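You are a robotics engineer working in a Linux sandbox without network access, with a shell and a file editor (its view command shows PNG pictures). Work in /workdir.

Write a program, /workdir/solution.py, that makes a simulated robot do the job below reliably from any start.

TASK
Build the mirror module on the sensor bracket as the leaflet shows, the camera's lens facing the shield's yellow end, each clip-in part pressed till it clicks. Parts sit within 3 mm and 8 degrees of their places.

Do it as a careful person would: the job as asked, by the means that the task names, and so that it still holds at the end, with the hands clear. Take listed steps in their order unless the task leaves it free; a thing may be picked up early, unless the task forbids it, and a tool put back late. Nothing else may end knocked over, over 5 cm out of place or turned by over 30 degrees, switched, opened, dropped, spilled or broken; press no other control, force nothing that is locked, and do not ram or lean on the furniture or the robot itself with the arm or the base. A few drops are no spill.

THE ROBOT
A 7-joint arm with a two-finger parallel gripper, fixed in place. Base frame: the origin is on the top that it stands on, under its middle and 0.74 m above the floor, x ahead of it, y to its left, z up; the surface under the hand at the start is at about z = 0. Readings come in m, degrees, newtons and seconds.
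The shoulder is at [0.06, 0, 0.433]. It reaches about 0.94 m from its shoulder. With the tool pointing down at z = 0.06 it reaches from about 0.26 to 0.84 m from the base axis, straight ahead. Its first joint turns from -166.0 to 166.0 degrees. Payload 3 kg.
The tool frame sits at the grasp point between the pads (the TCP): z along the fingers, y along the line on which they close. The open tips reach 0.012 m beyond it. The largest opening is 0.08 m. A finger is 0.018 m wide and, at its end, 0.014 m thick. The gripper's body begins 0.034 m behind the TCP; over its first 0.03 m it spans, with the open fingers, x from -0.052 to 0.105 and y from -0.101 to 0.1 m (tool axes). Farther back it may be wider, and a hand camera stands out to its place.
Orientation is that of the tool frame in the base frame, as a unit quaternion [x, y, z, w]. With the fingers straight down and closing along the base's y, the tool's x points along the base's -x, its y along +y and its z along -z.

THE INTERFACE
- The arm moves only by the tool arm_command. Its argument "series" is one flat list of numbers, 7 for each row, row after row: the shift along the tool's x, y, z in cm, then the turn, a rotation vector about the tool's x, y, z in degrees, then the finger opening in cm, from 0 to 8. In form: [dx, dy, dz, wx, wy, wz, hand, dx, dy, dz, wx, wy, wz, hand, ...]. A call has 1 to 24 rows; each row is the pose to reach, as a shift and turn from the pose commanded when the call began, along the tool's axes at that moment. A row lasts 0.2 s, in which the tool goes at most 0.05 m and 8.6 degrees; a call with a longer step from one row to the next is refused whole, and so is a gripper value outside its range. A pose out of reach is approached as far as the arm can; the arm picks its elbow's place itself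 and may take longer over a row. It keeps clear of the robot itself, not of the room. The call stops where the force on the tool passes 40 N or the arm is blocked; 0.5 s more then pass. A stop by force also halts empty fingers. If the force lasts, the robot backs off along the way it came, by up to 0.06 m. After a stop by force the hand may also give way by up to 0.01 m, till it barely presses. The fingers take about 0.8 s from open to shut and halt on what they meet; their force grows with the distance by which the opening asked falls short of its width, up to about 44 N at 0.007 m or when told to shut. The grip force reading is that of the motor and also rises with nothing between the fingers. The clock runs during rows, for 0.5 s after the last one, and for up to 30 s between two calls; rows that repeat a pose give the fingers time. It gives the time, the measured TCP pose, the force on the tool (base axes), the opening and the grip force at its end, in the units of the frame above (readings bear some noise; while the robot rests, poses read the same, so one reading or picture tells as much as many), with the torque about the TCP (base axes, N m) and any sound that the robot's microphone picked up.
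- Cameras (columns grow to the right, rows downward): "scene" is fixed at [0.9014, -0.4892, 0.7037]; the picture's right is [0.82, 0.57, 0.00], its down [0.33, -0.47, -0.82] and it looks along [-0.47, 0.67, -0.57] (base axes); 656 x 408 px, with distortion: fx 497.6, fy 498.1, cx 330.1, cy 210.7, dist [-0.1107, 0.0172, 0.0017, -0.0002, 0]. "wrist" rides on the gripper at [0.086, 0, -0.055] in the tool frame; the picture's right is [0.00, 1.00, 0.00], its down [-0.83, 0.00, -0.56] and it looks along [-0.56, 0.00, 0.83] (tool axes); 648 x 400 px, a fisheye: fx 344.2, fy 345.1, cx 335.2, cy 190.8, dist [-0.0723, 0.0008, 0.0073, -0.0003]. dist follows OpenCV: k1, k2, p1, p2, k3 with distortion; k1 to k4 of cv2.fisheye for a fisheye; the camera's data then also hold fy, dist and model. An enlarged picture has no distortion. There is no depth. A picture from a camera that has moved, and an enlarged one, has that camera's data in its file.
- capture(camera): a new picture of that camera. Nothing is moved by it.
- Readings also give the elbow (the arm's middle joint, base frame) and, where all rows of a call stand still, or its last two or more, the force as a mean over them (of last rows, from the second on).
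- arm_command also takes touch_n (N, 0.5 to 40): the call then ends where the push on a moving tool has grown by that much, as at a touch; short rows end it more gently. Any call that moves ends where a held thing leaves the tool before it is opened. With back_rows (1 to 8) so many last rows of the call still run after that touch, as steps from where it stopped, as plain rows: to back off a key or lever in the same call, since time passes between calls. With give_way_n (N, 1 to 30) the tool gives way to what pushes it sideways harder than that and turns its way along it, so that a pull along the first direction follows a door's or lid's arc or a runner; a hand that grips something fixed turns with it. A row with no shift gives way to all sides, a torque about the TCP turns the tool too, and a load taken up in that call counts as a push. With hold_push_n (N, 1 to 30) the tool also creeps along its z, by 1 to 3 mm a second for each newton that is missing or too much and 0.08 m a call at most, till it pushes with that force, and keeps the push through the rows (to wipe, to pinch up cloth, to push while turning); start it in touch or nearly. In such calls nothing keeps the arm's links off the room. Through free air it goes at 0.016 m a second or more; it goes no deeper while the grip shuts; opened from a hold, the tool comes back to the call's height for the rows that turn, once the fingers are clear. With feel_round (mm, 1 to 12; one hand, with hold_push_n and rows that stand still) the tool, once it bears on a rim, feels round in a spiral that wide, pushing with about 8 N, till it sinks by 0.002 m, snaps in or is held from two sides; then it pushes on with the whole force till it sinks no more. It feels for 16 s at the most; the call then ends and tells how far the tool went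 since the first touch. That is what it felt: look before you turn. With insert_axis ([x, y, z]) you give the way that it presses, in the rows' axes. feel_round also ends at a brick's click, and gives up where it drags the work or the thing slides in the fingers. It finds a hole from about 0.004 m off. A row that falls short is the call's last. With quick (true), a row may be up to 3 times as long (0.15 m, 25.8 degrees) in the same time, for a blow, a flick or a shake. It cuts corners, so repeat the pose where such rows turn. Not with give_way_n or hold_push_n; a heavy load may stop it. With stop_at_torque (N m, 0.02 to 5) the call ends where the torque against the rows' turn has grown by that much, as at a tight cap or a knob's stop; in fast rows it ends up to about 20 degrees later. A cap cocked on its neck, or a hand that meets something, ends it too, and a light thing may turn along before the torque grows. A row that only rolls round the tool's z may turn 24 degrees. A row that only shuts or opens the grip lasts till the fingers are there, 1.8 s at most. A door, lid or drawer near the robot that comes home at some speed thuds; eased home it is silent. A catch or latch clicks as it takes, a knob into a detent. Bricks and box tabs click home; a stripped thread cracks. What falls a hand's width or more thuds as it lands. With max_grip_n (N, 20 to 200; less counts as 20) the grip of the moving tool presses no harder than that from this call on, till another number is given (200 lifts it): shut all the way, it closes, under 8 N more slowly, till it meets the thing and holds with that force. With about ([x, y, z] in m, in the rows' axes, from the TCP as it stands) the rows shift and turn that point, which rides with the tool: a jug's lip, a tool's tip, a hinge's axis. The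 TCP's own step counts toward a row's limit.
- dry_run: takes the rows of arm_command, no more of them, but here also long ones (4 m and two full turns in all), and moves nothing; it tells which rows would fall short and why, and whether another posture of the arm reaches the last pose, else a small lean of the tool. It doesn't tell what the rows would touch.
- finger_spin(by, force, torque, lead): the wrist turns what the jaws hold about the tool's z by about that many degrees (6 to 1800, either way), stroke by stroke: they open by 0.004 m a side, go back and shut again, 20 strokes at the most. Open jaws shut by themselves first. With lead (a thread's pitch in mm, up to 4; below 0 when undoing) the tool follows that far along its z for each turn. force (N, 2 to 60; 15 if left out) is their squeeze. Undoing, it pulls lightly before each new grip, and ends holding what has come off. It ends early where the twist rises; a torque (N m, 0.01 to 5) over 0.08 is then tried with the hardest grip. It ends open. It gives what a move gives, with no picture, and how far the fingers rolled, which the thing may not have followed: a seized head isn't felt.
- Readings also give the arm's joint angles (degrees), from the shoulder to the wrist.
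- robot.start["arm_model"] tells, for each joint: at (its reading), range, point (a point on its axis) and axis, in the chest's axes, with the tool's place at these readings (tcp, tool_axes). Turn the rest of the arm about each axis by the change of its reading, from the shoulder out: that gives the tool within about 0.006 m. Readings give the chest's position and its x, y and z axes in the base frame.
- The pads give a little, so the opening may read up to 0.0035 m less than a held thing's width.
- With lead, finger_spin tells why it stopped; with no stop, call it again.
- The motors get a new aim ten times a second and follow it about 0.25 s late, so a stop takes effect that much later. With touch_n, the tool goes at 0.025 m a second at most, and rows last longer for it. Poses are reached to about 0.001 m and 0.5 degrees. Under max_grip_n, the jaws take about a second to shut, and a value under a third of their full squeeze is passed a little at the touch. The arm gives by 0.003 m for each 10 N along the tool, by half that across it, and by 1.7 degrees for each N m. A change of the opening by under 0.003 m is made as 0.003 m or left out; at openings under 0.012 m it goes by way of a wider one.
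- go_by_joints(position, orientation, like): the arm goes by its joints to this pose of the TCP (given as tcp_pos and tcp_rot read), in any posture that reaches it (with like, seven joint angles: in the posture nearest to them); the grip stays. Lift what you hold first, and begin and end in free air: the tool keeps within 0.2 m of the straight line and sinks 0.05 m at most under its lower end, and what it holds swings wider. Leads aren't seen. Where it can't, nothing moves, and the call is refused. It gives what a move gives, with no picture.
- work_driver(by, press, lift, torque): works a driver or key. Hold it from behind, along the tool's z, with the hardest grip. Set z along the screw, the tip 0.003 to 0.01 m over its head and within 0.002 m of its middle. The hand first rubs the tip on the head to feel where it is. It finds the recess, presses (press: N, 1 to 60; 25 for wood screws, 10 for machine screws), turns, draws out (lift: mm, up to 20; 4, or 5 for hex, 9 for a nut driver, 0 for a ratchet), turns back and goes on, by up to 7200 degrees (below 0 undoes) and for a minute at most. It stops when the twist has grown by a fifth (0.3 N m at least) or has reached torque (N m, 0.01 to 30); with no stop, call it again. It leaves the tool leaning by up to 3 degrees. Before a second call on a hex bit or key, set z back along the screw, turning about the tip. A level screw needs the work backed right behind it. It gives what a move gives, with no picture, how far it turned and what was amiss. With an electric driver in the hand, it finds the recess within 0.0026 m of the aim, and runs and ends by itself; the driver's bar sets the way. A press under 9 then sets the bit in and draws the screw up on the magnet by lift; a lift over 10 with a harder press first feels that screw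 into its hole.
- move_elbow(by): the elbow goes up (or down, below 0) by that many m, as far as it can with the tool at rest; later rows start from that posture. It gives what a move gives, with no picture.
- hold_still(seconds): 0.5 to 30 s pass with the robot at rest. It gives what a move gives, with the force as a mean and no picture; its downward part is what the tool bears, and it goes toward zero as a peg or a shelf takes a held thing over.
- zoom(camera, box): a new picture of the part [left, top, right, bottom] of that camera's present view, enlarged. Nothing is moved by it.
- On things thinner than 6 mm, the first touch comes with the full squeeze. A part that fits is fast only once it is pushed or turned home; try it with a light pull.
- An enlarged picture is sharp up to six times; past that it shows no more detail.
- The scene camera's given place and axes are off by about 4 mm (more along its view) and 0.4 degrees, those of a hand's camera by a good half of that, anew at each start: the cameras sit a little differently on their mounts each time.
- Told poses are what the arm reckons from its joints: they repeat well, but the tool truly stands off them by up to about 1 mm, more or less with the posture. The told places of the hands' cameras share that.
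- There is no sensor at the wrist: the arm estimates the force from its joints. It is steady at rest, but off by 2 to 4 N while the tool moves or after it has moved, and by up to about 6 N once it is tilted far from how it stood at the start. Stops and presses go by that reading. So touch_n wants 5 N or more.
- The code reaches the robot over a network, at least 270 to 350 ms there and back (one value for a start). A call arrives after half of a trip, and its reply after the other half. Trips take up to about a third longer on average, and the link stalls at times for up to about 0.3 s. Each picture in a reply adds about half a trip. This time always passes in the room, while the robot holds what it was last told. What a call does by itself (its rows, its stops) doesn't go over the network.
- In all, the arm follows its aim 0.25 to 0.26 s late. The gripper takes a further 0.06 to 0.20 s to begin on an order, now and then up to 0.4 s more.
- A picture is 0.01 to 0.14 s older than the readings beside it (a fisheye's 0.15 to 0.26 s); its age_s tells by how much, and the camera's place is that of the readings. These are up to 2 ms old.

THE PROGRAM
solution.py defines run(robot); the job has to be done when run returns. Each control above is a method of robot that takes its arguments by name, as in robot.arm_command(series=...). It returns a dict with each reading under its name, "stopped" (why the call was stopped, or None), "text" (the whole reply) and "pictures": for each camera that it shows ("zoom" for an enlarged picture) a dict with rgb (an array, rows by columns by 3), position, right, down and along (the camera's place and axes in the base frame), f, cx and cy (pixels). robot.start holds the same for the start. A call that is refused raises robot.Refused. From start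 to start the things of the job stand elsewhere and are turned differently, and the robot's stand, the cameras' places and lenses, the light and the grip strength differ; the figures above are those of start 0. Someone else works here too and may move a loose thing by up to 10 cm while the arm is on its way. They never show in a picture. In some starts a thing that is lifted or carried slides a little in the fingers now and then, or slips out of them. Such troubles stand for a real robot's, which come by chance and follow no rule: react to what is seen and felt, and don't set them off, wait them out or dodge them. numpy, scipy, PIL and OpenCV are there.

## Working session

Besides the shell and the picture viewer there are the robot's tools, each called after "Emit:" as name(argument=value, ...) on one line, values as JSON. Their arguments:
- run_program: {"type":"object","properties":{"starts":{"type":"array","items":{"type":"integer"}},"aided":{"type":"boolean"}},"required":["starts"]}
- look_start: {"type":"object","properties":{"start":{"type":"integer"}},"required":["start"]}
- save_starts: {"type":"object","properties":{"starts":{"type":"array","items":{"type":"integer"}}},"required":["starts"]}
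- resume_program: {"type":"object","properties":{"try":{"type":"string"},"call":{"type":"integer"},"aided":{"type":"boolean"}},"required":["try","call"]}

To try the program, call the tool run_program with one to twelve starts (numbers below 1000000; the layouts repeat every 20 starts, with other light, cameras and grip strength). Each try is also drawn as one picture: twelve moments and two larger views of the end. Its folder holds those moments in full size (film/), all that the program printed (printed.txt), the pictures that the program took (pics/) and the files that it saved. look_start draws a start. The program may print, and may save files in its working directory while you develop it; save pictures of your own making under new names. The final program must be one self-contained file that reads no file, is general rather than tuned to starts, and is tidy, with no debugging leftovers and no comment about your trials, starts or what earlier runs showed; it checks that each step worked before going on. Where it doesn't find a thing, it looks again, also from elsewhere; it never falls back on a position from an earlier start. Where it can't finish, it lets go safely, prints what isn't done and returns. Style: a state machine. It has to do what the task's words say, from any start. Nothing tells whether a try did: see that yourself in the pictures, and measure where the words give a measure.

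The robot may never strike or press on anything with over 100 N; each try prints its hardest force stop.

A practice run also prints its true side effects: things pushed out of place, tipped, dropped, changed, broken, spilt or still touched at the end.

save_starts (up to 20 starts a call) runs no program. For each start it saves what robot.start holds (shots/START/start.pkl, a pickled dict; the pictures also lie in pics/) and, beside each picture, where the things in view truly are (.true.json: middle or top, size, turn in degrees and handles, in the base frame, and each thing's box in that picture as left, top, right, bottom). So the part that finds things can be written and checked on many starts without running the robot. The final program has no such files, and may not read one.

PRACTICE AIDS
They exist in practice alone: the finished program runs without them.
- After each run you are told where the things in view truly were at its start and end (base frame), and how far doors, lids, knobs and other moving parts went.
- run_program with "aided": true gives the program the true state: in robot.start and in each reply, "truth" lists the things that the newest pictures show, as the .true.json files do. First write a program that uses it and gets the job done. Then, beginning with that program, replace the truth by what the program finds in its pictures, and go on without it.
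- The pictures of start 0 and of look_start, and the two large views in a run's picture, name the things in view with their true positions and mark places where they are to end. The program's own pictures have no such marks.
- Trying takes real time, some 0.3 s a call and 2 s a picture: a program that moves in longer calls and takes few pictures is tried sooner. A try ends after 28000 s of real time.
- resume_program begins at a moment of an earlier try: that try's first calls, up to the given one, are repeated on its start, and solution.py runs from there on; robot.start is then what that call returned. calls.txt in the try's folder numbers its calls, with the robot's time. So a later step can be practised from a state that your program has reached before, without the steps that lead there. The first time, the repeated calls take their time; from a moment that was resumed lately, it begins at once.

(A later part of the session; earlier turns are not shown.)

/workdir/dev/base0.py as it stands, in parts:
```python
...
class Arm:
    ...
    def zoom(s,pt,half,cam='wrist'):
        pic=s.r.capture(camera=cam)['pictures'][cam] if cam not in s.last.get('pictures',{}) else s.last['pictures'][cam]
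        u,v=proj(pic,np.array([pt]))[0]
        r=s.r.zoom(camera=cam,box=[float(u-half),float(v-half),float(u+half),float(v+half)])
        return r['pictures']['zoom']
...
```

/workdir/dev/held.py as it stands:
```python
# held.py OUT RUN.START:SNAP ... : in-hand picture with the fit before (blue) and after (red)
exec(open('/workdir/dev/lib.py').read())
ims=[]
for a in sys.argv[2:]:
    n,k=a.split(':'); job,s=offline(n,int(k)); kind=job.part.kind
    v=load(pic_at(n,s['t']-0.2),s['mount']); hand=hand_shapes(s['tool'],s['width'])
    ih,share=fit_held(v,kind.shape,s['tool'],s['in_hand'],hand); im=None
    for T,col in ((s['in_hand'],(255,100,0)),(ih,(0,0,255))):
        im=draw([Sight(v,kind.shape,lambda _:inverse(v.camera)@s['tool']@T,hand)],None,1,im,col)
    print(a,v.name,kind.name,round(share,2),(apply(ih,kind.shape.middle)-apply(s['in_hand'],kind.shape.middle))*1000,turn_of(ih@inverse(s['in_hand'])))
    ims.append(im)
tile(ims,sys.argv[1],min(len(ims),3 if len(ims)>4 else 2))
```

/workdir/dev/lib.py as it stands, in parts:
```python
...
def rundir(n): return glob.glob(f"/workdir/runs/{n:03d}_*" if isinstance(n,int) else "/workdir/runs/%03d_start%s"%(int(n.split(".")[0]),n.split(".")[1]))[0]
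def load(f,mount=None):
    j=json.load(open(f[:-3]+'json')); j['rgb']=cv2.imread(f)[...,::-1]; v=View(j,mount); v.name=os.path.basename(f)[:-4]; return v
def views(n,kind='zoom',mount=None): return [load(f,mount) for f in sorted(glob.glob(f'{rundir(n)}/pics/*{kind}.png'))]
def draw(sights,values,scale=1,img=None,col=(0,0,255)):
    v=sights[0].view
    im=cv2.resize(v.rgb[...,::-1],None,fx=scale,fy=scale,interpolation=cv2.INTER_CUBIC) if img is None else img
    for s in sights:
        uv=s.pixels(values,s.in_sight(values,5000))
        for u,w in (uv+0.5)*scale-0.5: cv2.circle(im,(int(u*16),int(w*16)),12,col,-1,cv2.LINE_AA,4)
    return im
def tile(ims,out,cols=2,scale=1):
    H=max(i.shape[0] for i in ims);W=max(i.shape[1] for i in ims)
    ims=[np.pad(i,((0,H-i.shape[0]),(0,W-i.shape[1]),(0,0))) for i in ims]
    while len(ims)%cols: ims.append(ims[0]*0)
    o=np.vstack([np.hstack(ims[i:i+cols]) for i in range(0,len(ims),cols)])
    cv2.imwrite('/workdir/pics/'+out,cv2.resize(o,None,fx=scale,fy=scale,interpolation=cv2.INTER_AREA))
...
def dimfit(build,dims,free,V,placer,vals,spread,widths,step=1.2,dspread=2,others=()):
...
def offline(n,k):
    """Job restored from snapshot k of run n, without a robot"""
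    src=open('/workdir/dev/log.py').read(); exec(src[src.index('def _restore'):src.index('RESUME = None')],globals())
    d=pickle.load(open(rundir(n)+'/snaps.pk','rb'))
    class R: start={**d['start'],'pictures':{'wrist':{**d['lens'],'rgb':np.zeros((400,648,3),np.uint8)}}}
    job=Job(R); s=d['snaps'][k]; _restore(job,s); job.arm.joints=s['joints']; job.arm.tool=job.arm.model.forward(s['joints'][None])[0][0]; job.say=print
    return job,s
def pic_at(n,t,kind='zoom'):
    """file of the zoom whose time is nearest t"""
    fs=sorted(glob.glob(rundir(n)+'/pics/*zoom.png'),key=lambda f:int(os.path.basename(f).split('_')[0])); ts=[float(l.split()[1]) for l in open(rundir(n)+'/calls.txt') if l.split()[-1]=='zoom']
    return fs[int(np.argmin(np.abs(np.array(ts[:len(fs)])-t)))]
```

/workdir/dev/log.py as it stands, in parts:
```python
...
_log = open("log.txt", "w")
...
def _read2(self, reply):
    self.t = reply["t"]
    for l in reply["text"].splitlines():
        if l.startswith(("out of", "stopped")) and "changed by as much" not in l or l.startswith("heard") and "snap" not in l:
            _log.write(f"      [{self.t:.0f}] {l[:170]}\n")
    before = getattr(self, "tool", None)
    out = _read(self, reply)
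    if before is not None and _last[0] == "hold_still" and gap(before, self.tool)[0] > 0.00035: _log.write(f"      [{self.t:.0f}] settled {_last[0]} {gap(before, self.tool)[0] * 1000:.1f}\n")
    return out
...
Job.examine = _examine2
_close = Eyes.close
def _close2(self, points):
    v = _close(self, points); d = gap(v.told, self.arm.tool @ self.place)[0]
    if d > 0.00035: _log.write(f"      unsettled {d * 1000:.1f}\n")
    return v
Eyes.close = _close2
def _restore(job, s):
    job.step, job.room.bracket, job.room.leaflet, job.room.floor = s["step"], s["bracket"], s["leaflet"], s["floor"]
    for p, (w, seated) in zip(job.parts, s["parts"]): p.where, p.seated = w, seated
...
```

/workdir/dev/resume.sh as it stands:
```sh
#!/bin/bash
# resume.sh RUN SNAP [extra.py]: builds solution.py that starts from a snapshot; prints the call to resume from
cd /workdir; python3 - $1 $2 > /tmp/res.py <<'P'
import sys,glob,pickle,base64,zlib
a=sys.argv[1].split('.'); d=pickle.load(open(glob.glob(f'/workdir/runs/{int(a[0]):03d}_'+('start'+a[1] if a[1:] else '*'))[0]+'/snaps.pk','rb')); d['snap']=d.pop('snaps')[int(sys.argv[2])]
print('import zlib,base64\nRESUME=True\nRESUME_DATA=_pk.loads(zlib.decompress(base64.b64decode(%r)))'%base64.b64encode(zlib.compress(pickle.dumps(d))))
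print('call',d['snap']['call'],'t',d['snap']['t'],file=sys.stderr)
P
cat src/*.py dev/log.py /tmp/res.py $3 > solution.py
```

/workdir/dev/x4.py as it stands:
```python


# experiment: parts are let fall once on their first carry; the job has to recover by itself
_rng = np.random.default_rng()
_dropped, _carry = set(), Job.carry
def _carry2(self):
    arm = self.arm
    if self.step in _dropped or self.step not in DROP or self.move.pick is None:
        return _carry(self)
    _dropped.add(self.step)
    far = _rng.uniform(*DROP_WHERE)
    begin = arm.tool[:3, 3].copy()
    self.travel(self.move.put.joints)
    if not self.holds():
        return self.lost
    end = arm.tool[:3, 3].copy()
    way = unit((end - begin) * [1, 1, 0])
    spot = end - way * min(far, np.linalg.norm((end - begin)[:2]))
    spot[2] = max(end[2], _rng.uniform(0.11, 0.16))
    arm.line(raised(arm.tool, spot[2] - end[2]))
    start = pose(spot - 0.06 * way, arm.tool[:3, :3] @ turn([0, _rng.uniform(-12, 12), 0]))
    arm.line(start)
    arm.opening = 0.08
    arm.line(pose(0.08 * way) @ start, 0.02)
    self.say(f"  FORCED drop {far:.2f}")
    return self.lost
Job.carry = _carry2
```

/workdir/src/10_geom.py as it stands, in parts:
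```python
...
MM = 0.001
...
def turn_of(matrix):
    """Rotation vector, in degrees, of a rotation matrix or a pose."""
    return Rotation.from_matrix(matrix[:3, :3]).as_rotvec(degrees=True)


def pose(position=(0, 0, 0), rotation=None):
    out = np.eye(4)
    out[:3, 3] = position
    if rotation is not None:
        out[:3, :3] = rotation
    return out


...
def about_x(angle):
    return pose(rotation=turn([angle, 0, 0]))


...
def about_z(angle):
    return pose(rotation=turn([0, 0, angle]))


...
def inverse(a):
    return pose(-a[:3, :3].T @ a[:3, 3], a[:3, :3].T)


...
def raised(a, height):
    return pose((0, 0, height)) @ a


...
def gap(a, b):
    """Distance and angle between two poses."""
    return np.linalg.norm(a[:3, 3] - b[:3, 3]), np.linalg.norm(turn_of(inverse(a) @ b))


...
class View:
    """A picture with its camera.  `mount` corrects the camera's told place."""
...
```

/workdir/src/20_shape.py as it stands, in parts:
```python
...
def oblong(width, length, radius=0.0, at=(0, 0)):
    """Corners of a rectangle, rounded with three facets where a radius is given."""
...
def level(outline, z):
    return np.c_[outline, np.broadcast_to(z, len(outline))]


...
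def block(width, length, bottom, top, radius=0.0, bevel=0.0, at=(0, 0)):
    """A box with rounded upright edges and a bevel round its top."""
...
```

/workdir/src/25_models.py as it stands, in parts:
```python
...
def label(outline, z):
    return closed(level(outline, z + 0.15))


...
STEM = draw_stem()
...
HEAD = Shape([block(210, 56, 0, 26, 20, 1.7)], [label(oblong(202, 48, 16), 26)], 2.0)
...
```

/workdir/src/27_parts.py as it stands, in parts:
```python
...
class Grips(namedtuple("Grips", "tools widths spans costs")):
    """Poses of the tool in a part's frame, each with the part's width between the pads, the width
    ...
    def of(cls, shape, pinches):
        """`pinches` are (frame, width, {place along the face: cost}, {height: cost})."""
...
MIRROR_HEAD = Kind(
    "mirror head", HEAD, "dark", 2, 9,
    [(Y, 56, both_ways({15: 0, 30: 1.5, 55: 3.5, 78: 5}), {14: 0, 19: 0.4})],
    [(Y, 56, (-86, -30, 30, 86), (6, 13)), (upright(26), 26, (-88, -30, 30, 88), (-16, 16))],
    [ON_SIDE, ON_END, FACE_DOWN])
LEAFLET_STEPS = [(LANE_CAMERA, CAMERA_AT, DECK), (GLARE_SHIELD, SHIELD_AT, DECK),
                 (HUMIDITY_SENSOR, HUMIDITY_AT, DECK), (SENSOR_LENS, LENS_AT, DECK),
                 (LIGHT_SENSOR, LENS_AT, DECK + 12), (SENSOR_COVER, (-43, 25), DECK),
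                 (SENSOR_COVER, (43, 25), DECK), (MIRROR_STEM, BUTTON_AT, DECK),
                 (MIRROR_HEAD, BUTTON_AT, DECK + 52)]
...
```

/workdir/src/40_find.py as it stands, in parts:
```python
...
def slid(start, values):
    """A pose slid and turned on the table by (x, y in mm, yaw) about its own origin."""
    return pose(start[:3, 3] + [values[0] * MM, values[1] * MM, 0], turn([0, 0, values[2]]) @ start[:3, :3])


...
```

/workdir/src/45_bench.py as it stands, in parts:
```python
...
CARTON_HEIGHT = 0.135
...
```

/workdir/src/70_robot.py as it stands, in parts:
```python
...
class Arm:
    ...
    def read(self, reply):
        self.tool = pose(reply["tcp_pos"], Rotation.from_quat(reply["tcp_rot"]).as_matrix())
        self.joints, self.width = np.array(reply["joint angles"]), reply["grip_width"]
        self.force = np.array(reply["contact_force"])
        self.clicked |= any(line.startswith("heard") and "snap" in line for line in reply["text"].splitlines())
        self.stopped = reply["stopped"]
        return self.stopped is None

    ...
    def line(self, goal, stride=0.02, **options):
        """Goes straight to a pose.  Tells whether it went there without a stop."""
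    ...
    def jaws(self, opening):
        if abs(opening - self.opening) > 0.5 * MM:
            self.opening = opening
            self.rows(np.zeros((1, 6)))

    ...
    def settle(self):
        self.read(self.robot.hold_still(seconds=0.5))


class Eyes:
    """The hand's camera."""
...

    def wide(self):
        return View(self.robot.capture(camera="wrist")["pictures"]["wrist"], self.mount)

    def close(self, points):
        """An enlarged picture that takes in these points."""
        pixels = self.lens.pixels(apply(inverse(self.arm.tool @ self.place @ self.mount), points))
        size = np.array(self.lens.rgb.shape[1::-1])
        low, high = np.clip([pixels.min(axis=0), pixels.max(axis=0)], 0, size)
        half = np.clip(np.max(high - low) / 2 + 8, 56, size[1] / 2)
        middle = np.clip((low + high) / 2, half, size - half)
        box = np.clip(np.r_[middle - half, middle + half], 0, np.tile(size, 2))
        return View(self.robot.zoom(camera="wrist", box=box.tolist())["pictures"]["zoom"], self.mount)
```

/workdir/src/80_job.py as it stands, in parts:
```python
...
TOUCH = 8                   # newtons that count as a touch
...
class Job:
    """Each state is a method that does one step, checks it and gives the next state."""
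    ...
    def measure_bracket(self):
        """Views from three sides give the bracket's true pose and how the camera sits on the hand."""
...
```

```bash
cd /workdir; python3 - <<'P'
p='src/70_robot.py'; s=open(p).read()
s=s.replace('''    def wide(self):
        return View(self.robot.capture(camera="wrist")["pictures"]["wrist"], self.mount)
''','''    def on_hand(self, picture):
        """The camera's told place and the tool's differ by an offset, so the place is taken from the tool."""
        axes = np.array([picture["right"], picture["down"], picture["along"]]).T
        return View({**picture, "position": self.arm.tool[:3, 3] - axes @ inverse(self.place)[:3, 3]}, self.mount)

    def wide(self):
        return self.on_hand(self.robot.capture(camera="wrist")["pictures"]["wrist"])
''')
s=s.replace('''return View(self.robot.zoom(camera="wrist", box=box.tolist())["pictures"]["zoom"], self.mount)''','''return self.on_hand(self.robot.zoom(camera="wrist", box=box.tolist())["pictures"]["zoom"])''')
open(p,'w').write(s)
p='dev/log.py'; s=open(p).read()
s=s.replace('''_close = Eyes.close
def _close2(self, points):
    v = _close(self, points); d = gap(v.told, self.arm.tool @ self.place)[0]
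    if d > 0.00035: _log.write(f"      unsettled {d * 1000:.1f}\\n")
    return v
Eyes.close = _close2
''','''_on_hand, _told = Eyes.on_hand, {}
def _on_hand2(self, picture):
    v = _on_hand(self, picture); _told[tuple(np.round([*picture["position"], *picture["along"]], 4))] = v.told[:3, 3]; _pk.dump(_told, open("told.pk", "wb"))
    return v
Eyes.on_hand = _on_hand2
''').replace("> 0.00035: _log","> 0.0015: _log")
open(p,'w').write(s)
p='dev/lib.py'; s=open(p).read()
s=s.replace('''[...,::-1]; v=View(j,mount)''','''[...,::-1]; t=os.path.dirname(f)+'/../told.pk'
    if os.path.exists(t): j['position']=pickle.load(open(t,'rb')).get(tuple(np.round([*j['position'],*j['along']],4)),j['position'])
    v=View(j,mount)''')
open(p,'w').write(s)
P
cat > /tmp/x5.py <<'P'

_sae = shows_an_end
shows_an_end = lambda *a: True
MIRROR_HEAD.grips = Grips.of(HEAD, [(Y, 56, {0: 0}, {14: 0})])
shows_an_end = _sae
_fh = fit_held
def fit_held(view, shape, tool, in_hand, hand):
    out, share = _fh(view, shape, tool, in_hand, hand)
    _log.write(f"   FH {share:.2f} {(out - in_hand)[:3, 3] * 1000} {turn_of(out @ inverse(in_hand))}\n")
    return out, share
_mb = Job.measure_bracket
_ch = Job.choose
_done = []
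def _ch2(self):
    if not _done:
        _done.append(1); b = self.room.bench; self.room.floor = CARTON_HEIGHT; self.measure_bracket(); self.room.bench = b
        for k, p in enumerate(self.parts):
            if p.seated: p.where = self.room.bracket @ pose(np.r_[LEAFLET_STEPS[k][1], LEAFLET_STEPS[k][2]] * MM)
    return _ch(self)
Job.choose = _ch2
P
dev/resume.sh 18.7 21 /tmp/x5.py
```

```text
call 222 t 420.0
```

Emit:
resume_program(try="018_start7", call=222, aided=true)

```text
start 7: the program ran to its end; ended at 1275 s after 439 calls; force stops 0; side effects: none; picture: runs/021_start7/film.png
truly, at the start (base frame, m): sensor lens middle [0.709, 0.075, 0.006], turned 124.0 degrees; glare shield middle [0.229, 0.304, 0.011], turned 71.0 degrees; lane camera middle [0.425, 0.094, 0.011], turned 145.0 degrees; light sensor middle [0.572, 0.233, 0.008], turned 56.0 degrees; humidity sensor middle [0.463, 0.003, 0.009], turned -1.0 degrees; sensor cover middle [0.273, 0.052, 0.018], turned 10.0 degrees; sensor cover middle [0.066, 0.322, 0.018], turned 31.0 degrees; mirror stem middle [0.642, 0.146, 0.012], turned 81.0 degrees; mirror head middle [0.722, 0.263, 0.013], turned 25.0 degrees; leaflet middle [0.503, 0.563, 0.133], turned -11.0 degrees
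truly, at the end (base frame, m): sensor cover middle [0.397, 0.3, 0.04], turned 0.0 degrees; sensor cover middle [0.483, 0.3, 0.04], turned 0.0 degrees; mirror stem middle [0.641, 0.26, 0.048], turned -76.0 degrees; mirror head middle [0.641, 0.26, 0.013], turned -76.0 degrees; leaflet middle [0.503, 0.563, 0.133], turned -11.0 degrees; cotton glove carton middle [1.02, 0.33, 0.038], turned 5.0 degrees
Not fitted: mirror head (too many tries to fetch the mirror head).
step 8
```

```bash
cd /workdir; cat runs/021_start7/log.txt | tail -50 | cut -c1-150
```

```text
1157 -- snap 49 call 601
1157 == mirror head: cost 0.0 w 0 lean 0 > 0 seat False tilt 162 > 162
1164   look [0.61] 0.61
1164     moved [-2.14  1.69  0.07] 0.0
1173   look [0.58] 0.58
1173     moved [ 0.81 -0.05 -0.13] 0.0
1173 -- snap 50 call 609
1173 == mirror head: cost 0.0 w 0 lean 0 > 0 seat False tilt 162 > 162
1180   look [0.41] 0.41
1180     moved [ 1.6  -1.86 -0.15] 0.0
1189   look [0.66] 0.66
1189     moved [ 0.41  0.44 -0.74] 0.0
1189 -- snap 51 call 617
1189 == mirror head: cost 0.0 w 0 lean 0 > 0 seat False tilt 162 > 162
1193   look [0.51] 0.51
1193     moved [0.13 0.4  0.63] 0.1
1202   look [0.4] 0.40
1202     moved [ 0.31  0.14 -0.15] 0.1
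1202 -- snap 52 call 625
1202 == mirror head: cost 0.0 w 0 lean 0 > 0 seat False tilt 162 > 162
1206   look [0.39] 0.39
1206 survey: 5102 open, worth 1.00, missing ['mirror head']
1210    leads [(0.3, array([0.44, 0.27]), 0.14), (np.float64(0.48), array([1.02, 0.56]), np.float64(0.118)), (np.float64(0.01), array([0.64, 0.26]), n
1210   -- examine snap 53 call 631
      TRUE mirror head [0.641, 0.26, 0.013] yaw -76.0 tilt 180 z [0.0, 0.026]
1226   examine mirror head [0.64 0.26 0.  ] r 0.11 views 3 share 0.50 [0.64 0.26 0.01] tilt 159
1226   -- examine snap 54 call 641
      TRUE mirror head [0.641, 0.26, 0.013] yaw -76.0 tilt 180 z [0.0, 0.026]
1254   examine mirror head [0.64 0.26 0.01] r 0.02 views 3 share 0.55 [0.64 0.26 0.01] tilt 174
1254 -- snap 55 call 652
1254 == mirror head: cost 0.0 w 0 lean 0 > 0 seat False tilt 174 > 174
1263   look [0.49] 0.49
1263     moved [1.26 0.4  0.16] 0.2
1271   look [0.48] 0.48
1271     moved [-0.46 -1.53 -0.36] 0.2
1271 -- snap 56 call 660
1271 Traceback (most recent call last):
  File "solution.py", line 1755, in run
    state = state()
  File "solution.py", line 2327, in _ch2
    return _ch(self)
  File "solution.py", line 2261, in _choose2
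    return _choose(self)
  File "solution.py", line 1987, in choose
    self.count(f"fetch the {kind.name}", 20)
    ~~~~~~~~~~^^^^^^^^^^^^^^^^^^^^^^^^^^^^^^
  File "solution.py", line 1769, in count
    raise Stuck(f"too many tries to {what}")
<run_path>.Stuck: too many tries to fetch the mirror head
```

```bash
cd /workdir; cat runs/021_start7/log.txt | head -110 | cut -c1-150
```

```text
 425   view 0.36 [0.44 0.27]
 432   view 0.32 [0.44 0.27]
 440   view 0.35 [0.44 0.27]
 440 -- snap 0 call 234
 440 == mirror stem: cost 0.0 w 18 lean 0 > 0 seat True tilt 0 > 0
 445   look [0.64, 0.22, 0.64, 0.22] 0.64
 445     moved [1.48 0.79 0.39] 0.2
 454   grasp off [-0.32 -0.51  0.49] width 17.5
   FH 0.69 [ 0.67 -0.91 -0.42] [ 0.27  0.02 -0.02]
 464   in hand 0.69 [ 0.65 -0.74 -0.42] [ 0.27  0.02 -0.02] snap 1
 464   seat 0.74 [0.47 0.38 0.56] [ 0.12 -0.06 -0.01]
 471   over [ 0.61 -0.24 11.86] [0.26 0.04 0.39]
 474   touch [-0.39  0.16  1.06] [ 1.2 -2.4  2. ]
 476   press 12 [0.11 0.36 1.06] [ 1.1 -2.1  2. ] False stopped in row 6: the force on the tool 
 478   press 20 [-0.19  0.16 -0.14] [ 0.4 -2.5 -0.5] True stopped in row 9: the force on the tool 
 482   seat 0.66 [0.64 0.52 0.51] [ 0.12 -0.02  0.02]
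 482   check 0.69 [ 0.01  0.15 -0.07] [ 0.08  0.01 -0.06]
 482 -- snap 2 call 255
 482 == mirror head: cost 0.3 w 56 lean 0 > 0 seat True tilt 0 > 0
 488   look [0.83, 0.09, 0.83, 0.08] 0.83
 488     moved [0.74 0.49 0.45] 0.1
 498   grasp off [-0.82  0.3  -0.55] width 56.0
   FH 0.66 [ 0.88 -0.85  0.55] [ 0.28  0.18 -0.03]
 509   in hand 0.66 [ 0.83 -0.77  0.55] [ 0.28  0.18 -0.03] snap 3
 509   seat 0.93 [-0.33  0.31  0.32] [ 0.04 -0.02  0.07]
 516   over [ 0.01 -0.15  9.72] [-0.09 -0.14  0.26]
 518   touch [-0.39 -0.15  7.62] [-0.4 -1.3 -0.2]
 520   press 12 [-0.29 -0.15  7.12] [-1.  -1.   1.6] False stopped in row 7: the force on the tool 
 523   press 20 [-0.09 -0.25  3.72] [ 0.5 -0.8 -0.3] True stopped in row 11: the force on the tool
 527   seat 0.95 [-0.63  0.23  0.29] [-0.   -0.01  0.06]
 527   check 0.83 [ 0.07 -0.07  2.81] [-0.29 -0.33  0.42]
 527   -- examine snap 4 call 277
      TRUE mirror head [0.44, 0.203, 0.089] yaw 0.0 tilt 0 z [0.076, 0.103]
 546   examine mirror head [0.44 0.2  0.09] r 0.02 views 3 share 0.58 [0.44 0.2  0.09] tilt 1
 546 -- snap 5 call 288
 546 == mirror head: cost 0.0 w 56 lean 1 > 0 seat True tilt 1 > 0
 560   look [0.78] 0.78
 560     moved [-0.07  1.11  0.06] 0.0
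 568   grasp off [-0.11 -1.04  0.3 ] width 56.3
   FH 0.62 [ 0.49 -0.33 -0.14] [-0.7   0.03 -0.49]
 577   in hand 0.62 [ 0.47 -0.66 -0.15] [-0.7   0.03 -0.49] snap 6
 577   seat 0.61 [-0.22 -0.53  0.39] [ 0.05  0.09 -0.02]
 584   over [ 0.27  0.11 10.39] [-0.06  0.22 -0.22]
 586   touch [0.67 0.21 2.99] [ 0.4 -1.   1.2]
 588   press 12 [0.87 1.81 1.09] [ 2.2  1.9 -0.2] True stopped in row 7: the force on the tool 
 592   seat 0.67 [ 0.   -0.45  0.14] [0.05 0.08 0.01]
 592   check 0.34 [0.11 0.18 0.8 ] [ 2.17 -0.07 -0.39]
 592   -- examine snap 7 call 310
      TRUE mirror head [0.44, 0.203, 0.087] yaw 0.0 tilt 1 z [0.073, 0.101]
 609   examine mirror head [0.44 0.2  0.09] r 0.02 views 3 share 0.56 [0.44 0.2  0.09] tilt 0
 609 -- snap 8 call 320
 609 == mirror head: cost 0.0 w 56 lean 0 > 0 seat True tilt 0 > 0
 622   look [0.48] 0.48
 622     moved [ 2.81  1.02 -1.3 ] 0.1
 630   grasp off [0.2  0.49 0.53] width 56.0
      [633] heard: pop
   FH 0.55 [-0.09 -0.82 -0.14] [ 0.23 -0.75 -0.29]
 639   in hand 0.55 [ 0.14 -0.83  0.06] [ 0.23 -0.75 -0.29] snap 9
 639   seat 0.60 [-0.24 -0.6   0.29] [ 0.04  0.1  -0.01]
 646   over [0.14 0.64 9.48] [-0.15 -0.61  0.03]
 647   touch [0.64 0.64 8.68] [ 0.1  0.2 -1.4]
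 651   press 12 [1.14 0.44 1.88] [ 1.3  1.3 -0.2] False stopped in row 13: the force on the tool
 653   press 20 [1.94 2.24 0.58] [ 2.7  3.1 -2.2] True stopped in row 8: the force on the tool 
 658   seat 0.67 [-0.05 -0.72  0.21] [0.04 0.05 0.01]
 658   check 0.35 [0.16 0.2  0.76] [ 2.28  0.08 -0.23]
 658   -- examine snap 10 call 343
      TRUE mirror head [0.44, 0.203, 0.087] yaw 0.0 tilt 0 z [0.074, 0.101]
 674   examine mirror head [0.44 0.2  0.09] r 0.02 views 3 share 0.62 [0.44 0.2  0.09] tilt 0
 674 -- snap 11 call 353
 674 == mirror head: cost 0.0 w 56 lean 0 > 0 seat True tilt 0 > 0
 685   look [0.62] 0.62
 685     moved [-0.07 -0.2  -0.93] 0.1
 694   grasp off [-0.67  0.83  0.11] width 56.0
      [696] heard: pop
      [696] stopped in row 5: the held thing left the tool; the commanded pose is now the measured one
 696   in B frame [ 0.01 -0.07  0.16] from 0.070 to 0.071 call 362
 696   LOST at [0.45 0.2  0.16] stopped in row 5: the held thing left the tool; the commanded pose is now the measured one
 700 survey: 5105 open, worth 1.00, missing ['mirror head']
 706    leads [(0.3, array([0.44, 0.27]), 0.14), (np.float64(0.2), array([0.65, 0.26]), np.float64(0.111)), (np.float64(0.36), array([0.12, 0.07]), np
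 706   -- examine snap 13 call 368
      TRUE mirror head [0.638, 0.258, 0.013] yaw -76.0 tilt 180 z [0.0, 0.026]
 723   examine mirror head [0.65 0.26 0.  ] r 0.11 views 3 share 0.67 [0.64 0.26 0.01] tilt 164
 723   -- examine snap 14 call 378
      TRUE mirror head [0.638, 0.258, 0.013] yaw -76.0 tilt 180 z [0.0, 0.026]
 749   examine mirror head [0.64 0.26 0.01] r 0.02 views 3 share 0.46 [0.64 0.26 0.01] tilt 145
 749   -- examine snap 15 call 389
      TRUE mirror head [0.638, 0.258, 0.013] yaw -76.0 tilt 180 z [0.0, 0.026]
 770   examine mirror head [0.44 0.27 0.  ] r 0.14 views 3 share 0.45 [0.34 0.28 0.01] tilt 82
 770   -- examine snap 16 call 400
      TRUE mirror head [0.638, 0.258, 0.013] yaw -76.0 tilt 180 z [0.0, 0.026]
 795   examine mirror head [0.34 0.28 0.01] r 0.02 views 3 share 0.16 [0.37 0.29 0.09] tilt 158
 795   -- examine snap 17 call 411
      TRUE mirror head [0.638, 0.258, 0.013] yaw -76.0 tilt 180 z [0.0, 0.026]
 802   examine mirror head [0.12 0.07 0.  ] r 0.14 views 1 share 0.00 
 802 survey: 1699 open, worth 0.74, missing ['mirror head']
 806    leads []
 806 survey: 1280 open, worth 0.62, missing ['mirror head']
 810    leads []
 810 survey: 1125 open, worth 0.59, missing ['mirror head']
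 819    leads []
 819 survey: 804 open, worth 0.55, missing ['mirror head']
 823    leads []
 823 survey: 767 open, worth 0.55, missing ['mirror head']
 827    leads [(np.float64(0.67), array([1.02, 0.55]), np.float64(0.114))]
 827   -- examine snap 18 call 430
 827   examine mirror head [1.02 0.55 0.  ] r 0.11 views 0 share 0.00 
 827 survey: 574 open, worth 0.55, missing ['mirror head']
      TRUE mirror head [0.638, 0.258, 0.013] yaw -76.0 tilt 180 z [0.0, 0.026]
 833    leads []
 833 survey: 262 open, worth 0.31, missing ['mirror head']
```

View /workdir/runs/021_start7/film.png

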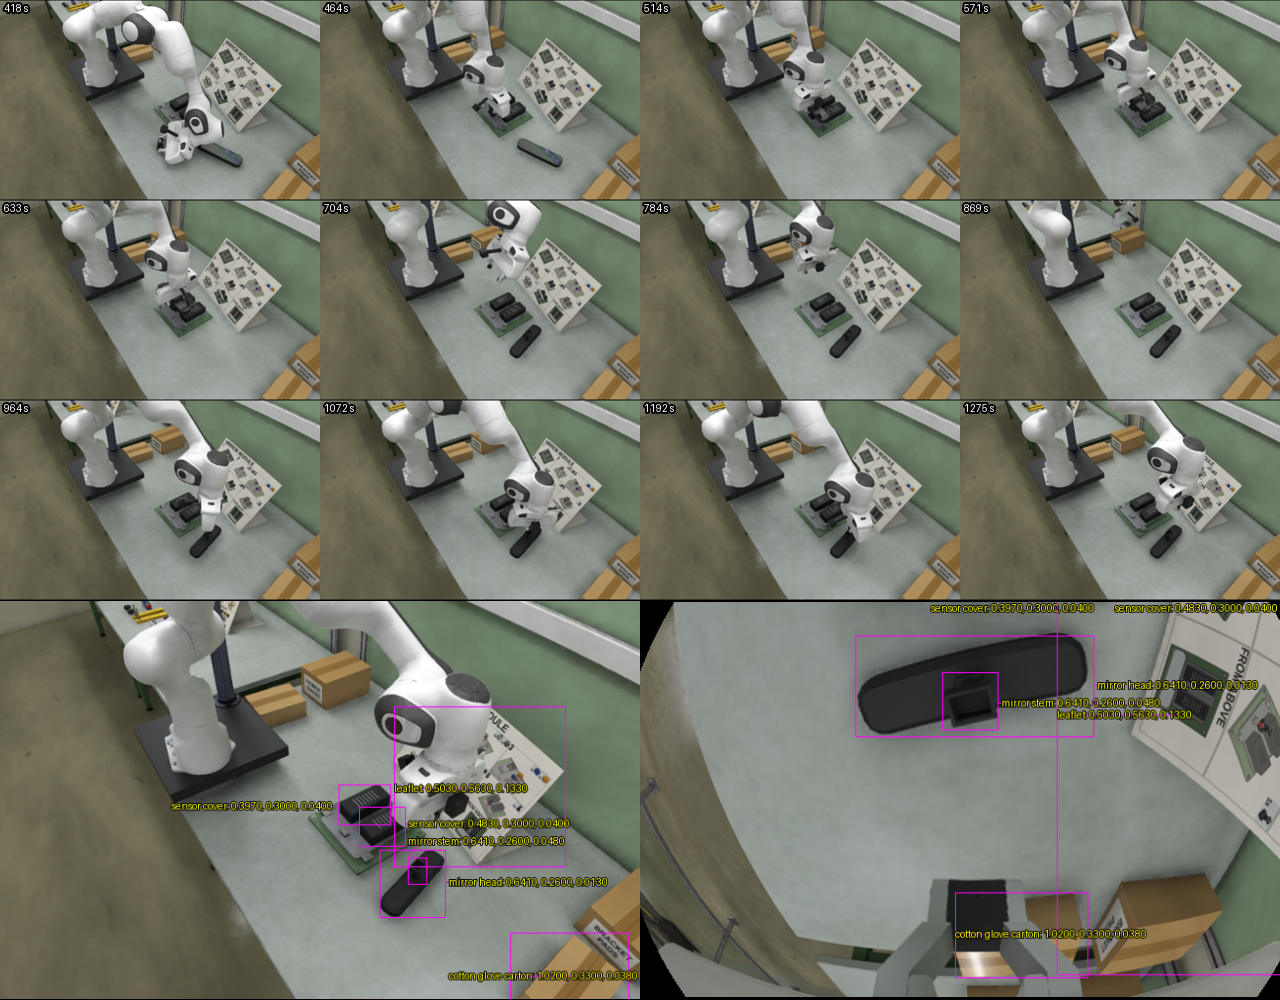

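```bash
cd /workdir; sed -i 's/or l.startswith("heard") and "snap" not in l:/or l.startswith("heard") and l.count("snap") != l.count(",") + 1:/' dev/log.py
cat > /tmp/x5.py <<'P'

_sae = shows_an_end
shows_an_end = lambda *a: True
MIRROR_HEAD.grips = Grips.of(HEAD, [(Y, 56, {0: 0}, {14: 0})])
shows_an_end = _sae
def _insert(self, seat):
    arm, kind = self.arm, self.part.kind
    home = seat @ inverse(self.in_hand)
    for height in (4, 2, 1):
        arm.line(raised(home, kind.depth + height * MM), 0.004, touch_n=TOUCH)
    def go(dz, **o):
        r = self.robot.arm_command(series=[0, 0, dz / 10, 0, 0, 0, 0] * 4, **o); arm.read(r)
        self.say(f"{dz} {(arm.tool - home)[:3, 3] * 1000} {arm.force} {r['torque']} " + " | ".join(l for l in r["text"].splitlines() if l.startswith(("heard", "stopped"))))
    for k in range(20): go(1)
    for k in range(10): go(-1)
    arm.jaws(0.07); arm.line(raised(arm.tool, 0.08)); self.eyes.wide()
Job.insert = _insert
P
dev/resume.sh 18.7 23 /tmp/x5.py
```

```text
call 242 t 455.1
```

Emit:
resume_program(try="018_start7", call=242, aided=true)

```text
start 7: the program ran to its end; ended at 540 s after 49 calls; force stops 0; side effects: none; picture: runs/022_start7/film.png
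truly, at the start (base frame, m): sensor lens middle [0.709, 0.075, 0.006], turned 124.0 degrees; glare shield middle [0.229, 0.304, 0.011], turned 71.0 degrees; lane camera middle [0.425, 0.094, 0.011], turned 145.0 degrees; light sensor middle [0.572, 0.233, 0.008], turned 56.0 degrees; humidity sensor middle [0.463, 0.003, 0.009], turned -1.0 degrees; sensor cover middle [0.273, 0.052, 0.018], turned 10.0 degrees; sensor cover middle [0.066, 0.322, 0.018], turned 31.0 degrees; mirror stem middle [0.642, 0.146, 0.012], turned 81.0 degrees; mirror head middle [0.722, 0.263, 0.013], turned 25.0 degrees; leaflet middle [0.503, 0.563, 0.133], turned -11.0 degrees
truly, at the end (base frame, m): sensor cover middle [0.397, 0.3, 0.04], turned 0.0 degrees; sensor cover middle [0.483, 0.3, 0.04], turned 0.0 degrees; mirror stem middle [0.44, 0.203, 0.053], turned 0.0 degrees; mirror head middle [0.44, 0.203, 0.087], turned 0.0 degrees; leaflet middle [0.503, 0.563, 0.133], turned -11.0 degrees
Not fitted: mirror head (None).
step 8
```

```bash
cd /workdir; cat runs/022_start7/log.txt | tail -50 | cut -c1-150
```

```text
 455 -- snap 0 call 242
 455 == mirror head: cost 0.3 w 56 lean 0 > 0 seat True tilt 0 > 0
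 461   look [0.84, 0.08, 0.84, 0.08] 0.84
 461     moved [0.33 0.57 0.34] 0.1
 470   grasp off [ 0.46  0.15 -0.16] width 56.0
 480   in hand 0.65 [-0.24 -0.74 -0.04] [ 0.22 -0.16 -0.29] snap 1
 480   seat 0.94 [-0.5   0.43  0.27] [ 0.04 -0.03  0.07]
 489 1 [-0.37 -0.54  9.06] [ 1.  -1.1  0.3] [0.22, 0.19, 0.01] 
 490 1 [-0.47 -0.24  8.36] [ 0.1 -1.1  1. ] [0.27, 0.14, 0.02] 
 492 1 [-0.67 -0.34  7.26] [ 0.1 -1.4  2.9] [0.28, 0.14, 0.01] 
 494 1 [-0.67 -0.34  6.96] [ 0.2 -1.4  4.1] [0.27, 0.17, 0.0] 
 495 1 [-0.67 -0.34  6.76] [ 0.  -1.6  4.8] [0.27, 0.17, -0.01] 
 497 1 [-0.57 -0.14  6.36] [-0.9 -2.2  7.5] [0.26, 0.18, -0.01] 
 498 1 [-0.57 -0.14  6.06] [-1.8 -2.2  9.7] [0.18, 0.18, 0.0] 
 500 1 [-0.57 -0.14  6.06] [-1.9 -2.4 10.5] [0.18, 0.21, 0.01] 
 502 1 [-0.47 -0.24  5.66] [-3.  -2.8 13.2] [0.15, 0.2, 0.01] 
 503 1 [-0.67 -0.24  4.66] [-3.2 -3.  13.1] [0.18, 0.2, 0.0] 
 505 1 [-0.67 -0.24  4.46] [-3.9 -3.6 15. ] [0.2, 0.19, -0.01] 
 506 1 [-0.27 -0.44  4.06] [-4.7 -4.1 17.3] [0.19, 0.22, -0.01] 
 508 1 [-0.27 -0.44  4.06] [-5.1 -4.2 18.1] [0.19, 0.21, -0.02] 
 510 1 [-0.27 -0.24  0.36] [-4.5 -2.9 12.3] [0.17, 0.07, 0.0] heard: snap
 511 1 [-0.27 -0.24  0.36] [-5.5 -3.4 15.8] [0.12, 0.1, 0.0] 
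 513 1 [-0.27 -0.14  0.36] [-6.1 -3.7 18.3] [0.11, 0.17, 0.0] 
 515 1 [-0.27 -0.14  0.36] [-6.7 -3.9 21.3] [0.09, 0.23, 0.0] 
 516 1 [-0.27 -0.14  0.26] [-7.6 -4.5 24.1] [0.09, 0.26, 0.02] 
 518 1 [-0.27 -0.14  0.26] [-8.4 -4.9 26.9] [0.08, 0.27, 0.01] 
 520 1 [-0.17 -0.14  0.26] [-9.  -5.3 29.8] [0.07, 0.3, 0.01] 
 521 -1 [-0.17 -0.14  0.26] [-8.4 -4.9 27.1] [0.07, 0.26, 0.01] 
 523 -1 [-0.17 -0.14  0.26] [-7.6 -4.6 24.3] [0.09, 0.25, 0.01] 
 524 -1 [-0.17 -0.14  0.26] [-6.9 -4.1 21.6] [0.07, 0.21, 0.0] 
 526 -1 [-0.17 -0.14  0.26] [-6.  -3.8 18.7] [0.09, 0.21, 0.0] 
 528 -1 [-0.17 -0.14  0.26] [-5.2 -3.2 15.9] [0.1, 0.19, 0.0] 
 529 -1 [-0.17 -0.24  0.26] [-4.3 -2.8 13.2] [0.11, 0.17, 0.0] 
 531 -1 [-0.27 -0.24  0.26] [-3.6 -2.3 10.3] [0.12, 0.13, 0.0] 
 532 -1 [-0.27 -0.24  0.26] [-2.7 -1.9  7.6] [0.11, 0.13, 0.01] 
 534 -1 [-0.27 -0.24  0.26] [-2.1 -1.5  5.2] [0.14, 0.07, 0.0] 
 536 -1 [-0.27 -0.24  0.26] [-0.8 -0.9  2.3] [0.16, 0.06, 0.0] 
```

```bash
cd /workdir; python3 - <<'P'
exec(open('/workdir/dev/lib.py').read())
d=pickle.load(open(rundir('21.7')+'/snaps.pk','rb'))
ims=[]
for t in (728,734,741,1164):
    v=load(pic_at('21.7',t)); print(v.name); ims.append(np.uint8(255*(v.rgb[...,::-1]/255.)**0.5))
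tile(ims,'u1.png',2)
P
head -3 runs/021_start7/calls.txt; grep -c zoom runs/021_start7/calls.txt; ls runs/021_start7/pics/*zoom.png | wc -l
```

```text
650_zoom
655_zoom
655_zoom
724_zoom
1 1.3 s arm_command
2 1.6 s capture
3 5.2 s go_by_joints
142
96
```

View /workdir/pics/u1.png

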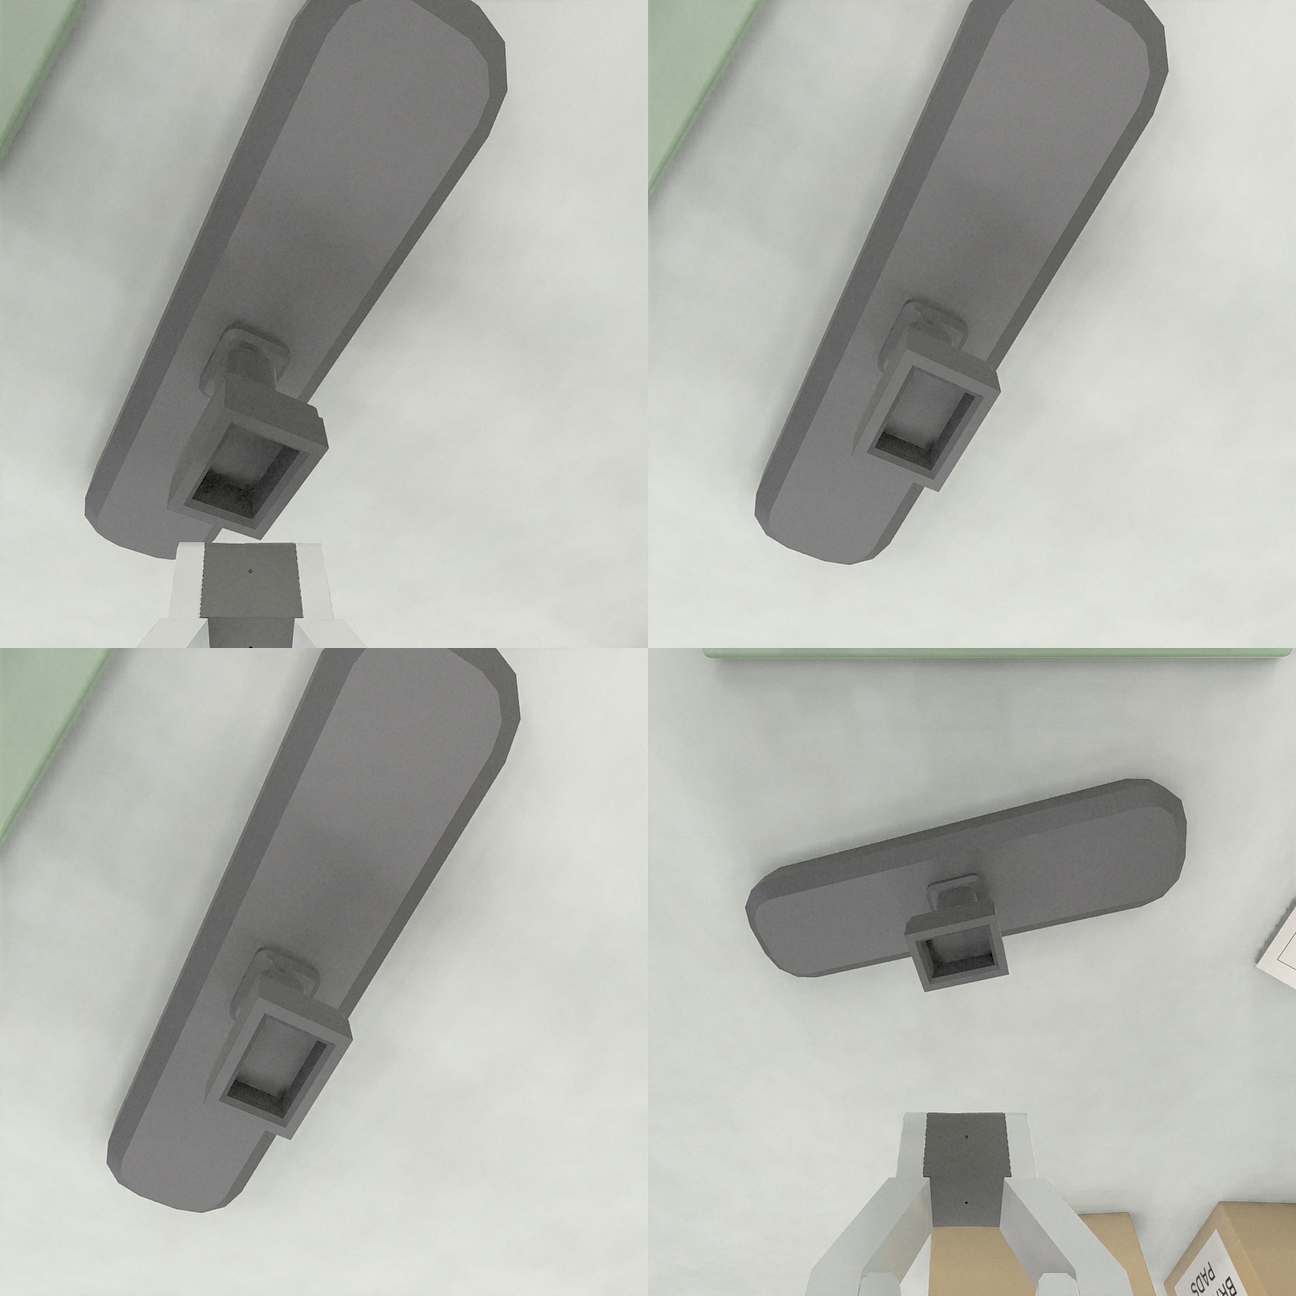

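```bash
cd /workdir; sed -i 's/np.array(ts\[:len(fs)\])/np.array(ts[-len(fs):])/' dev/lib.py; cat > dev/t26.py <<'P'
exec(open('/workdir/dev/lib.py').read())
d=pickle.load(open(rundir('21.7')+'/snaps.pk','rb')); s=d['snaps'][13]
ts=[float(l.split()[1]) for l in open(rundir('21.7')+'/calls.txt') if l.split()[-1]=='zoom']; ts=[t for t in ts if 706<t<750]; print(ts)
V=[load(pic_at('21.7',t),s['mount']) for t in ts]
T0=pose((0.638,0.258,0.026))@about_z(-76)@about_x(180)
def build(d):
    body=np.vstack([block(210,56,d['h'],26,20,1.7),level(oblong(d['L'],d['W'],d['r']),0)])
    return [body],[label(oblong(202,48,16),26)]
dims=dict(h=14.,L=198.,W=44.,r=14.)
stem=[(STEM,T0@pose((0,0,-0.052)))]
vals,S=dimfit(build,dims,['h','L','W','r'],V,lambda v,i:(lambda x:inverse(v.camera)@slid(T0,x[:3])),[0,0,0],[3,3,3],(2,1.5,1,.6,.4,.25),2.0,6,stem)
ims=[]
for q in S:
    im=np.uint8(255*(q.view.rgb[...,::-1]/255.)**0.5); ims.append(draw([q],vals,1,np.ascontiguousarray(im)))
tile(ims[2:6],'u1.png',2)
P
python3 dev/t26.py
```

```text
[710.6, 718.7, 723.3, 737.0, 745.2, 749.8]
share 0.61 [ 0.218 -0.996  0.033] {'h': 7.05, 'L': 196.54, 'W': 42.11, 'r': 12.84}
```

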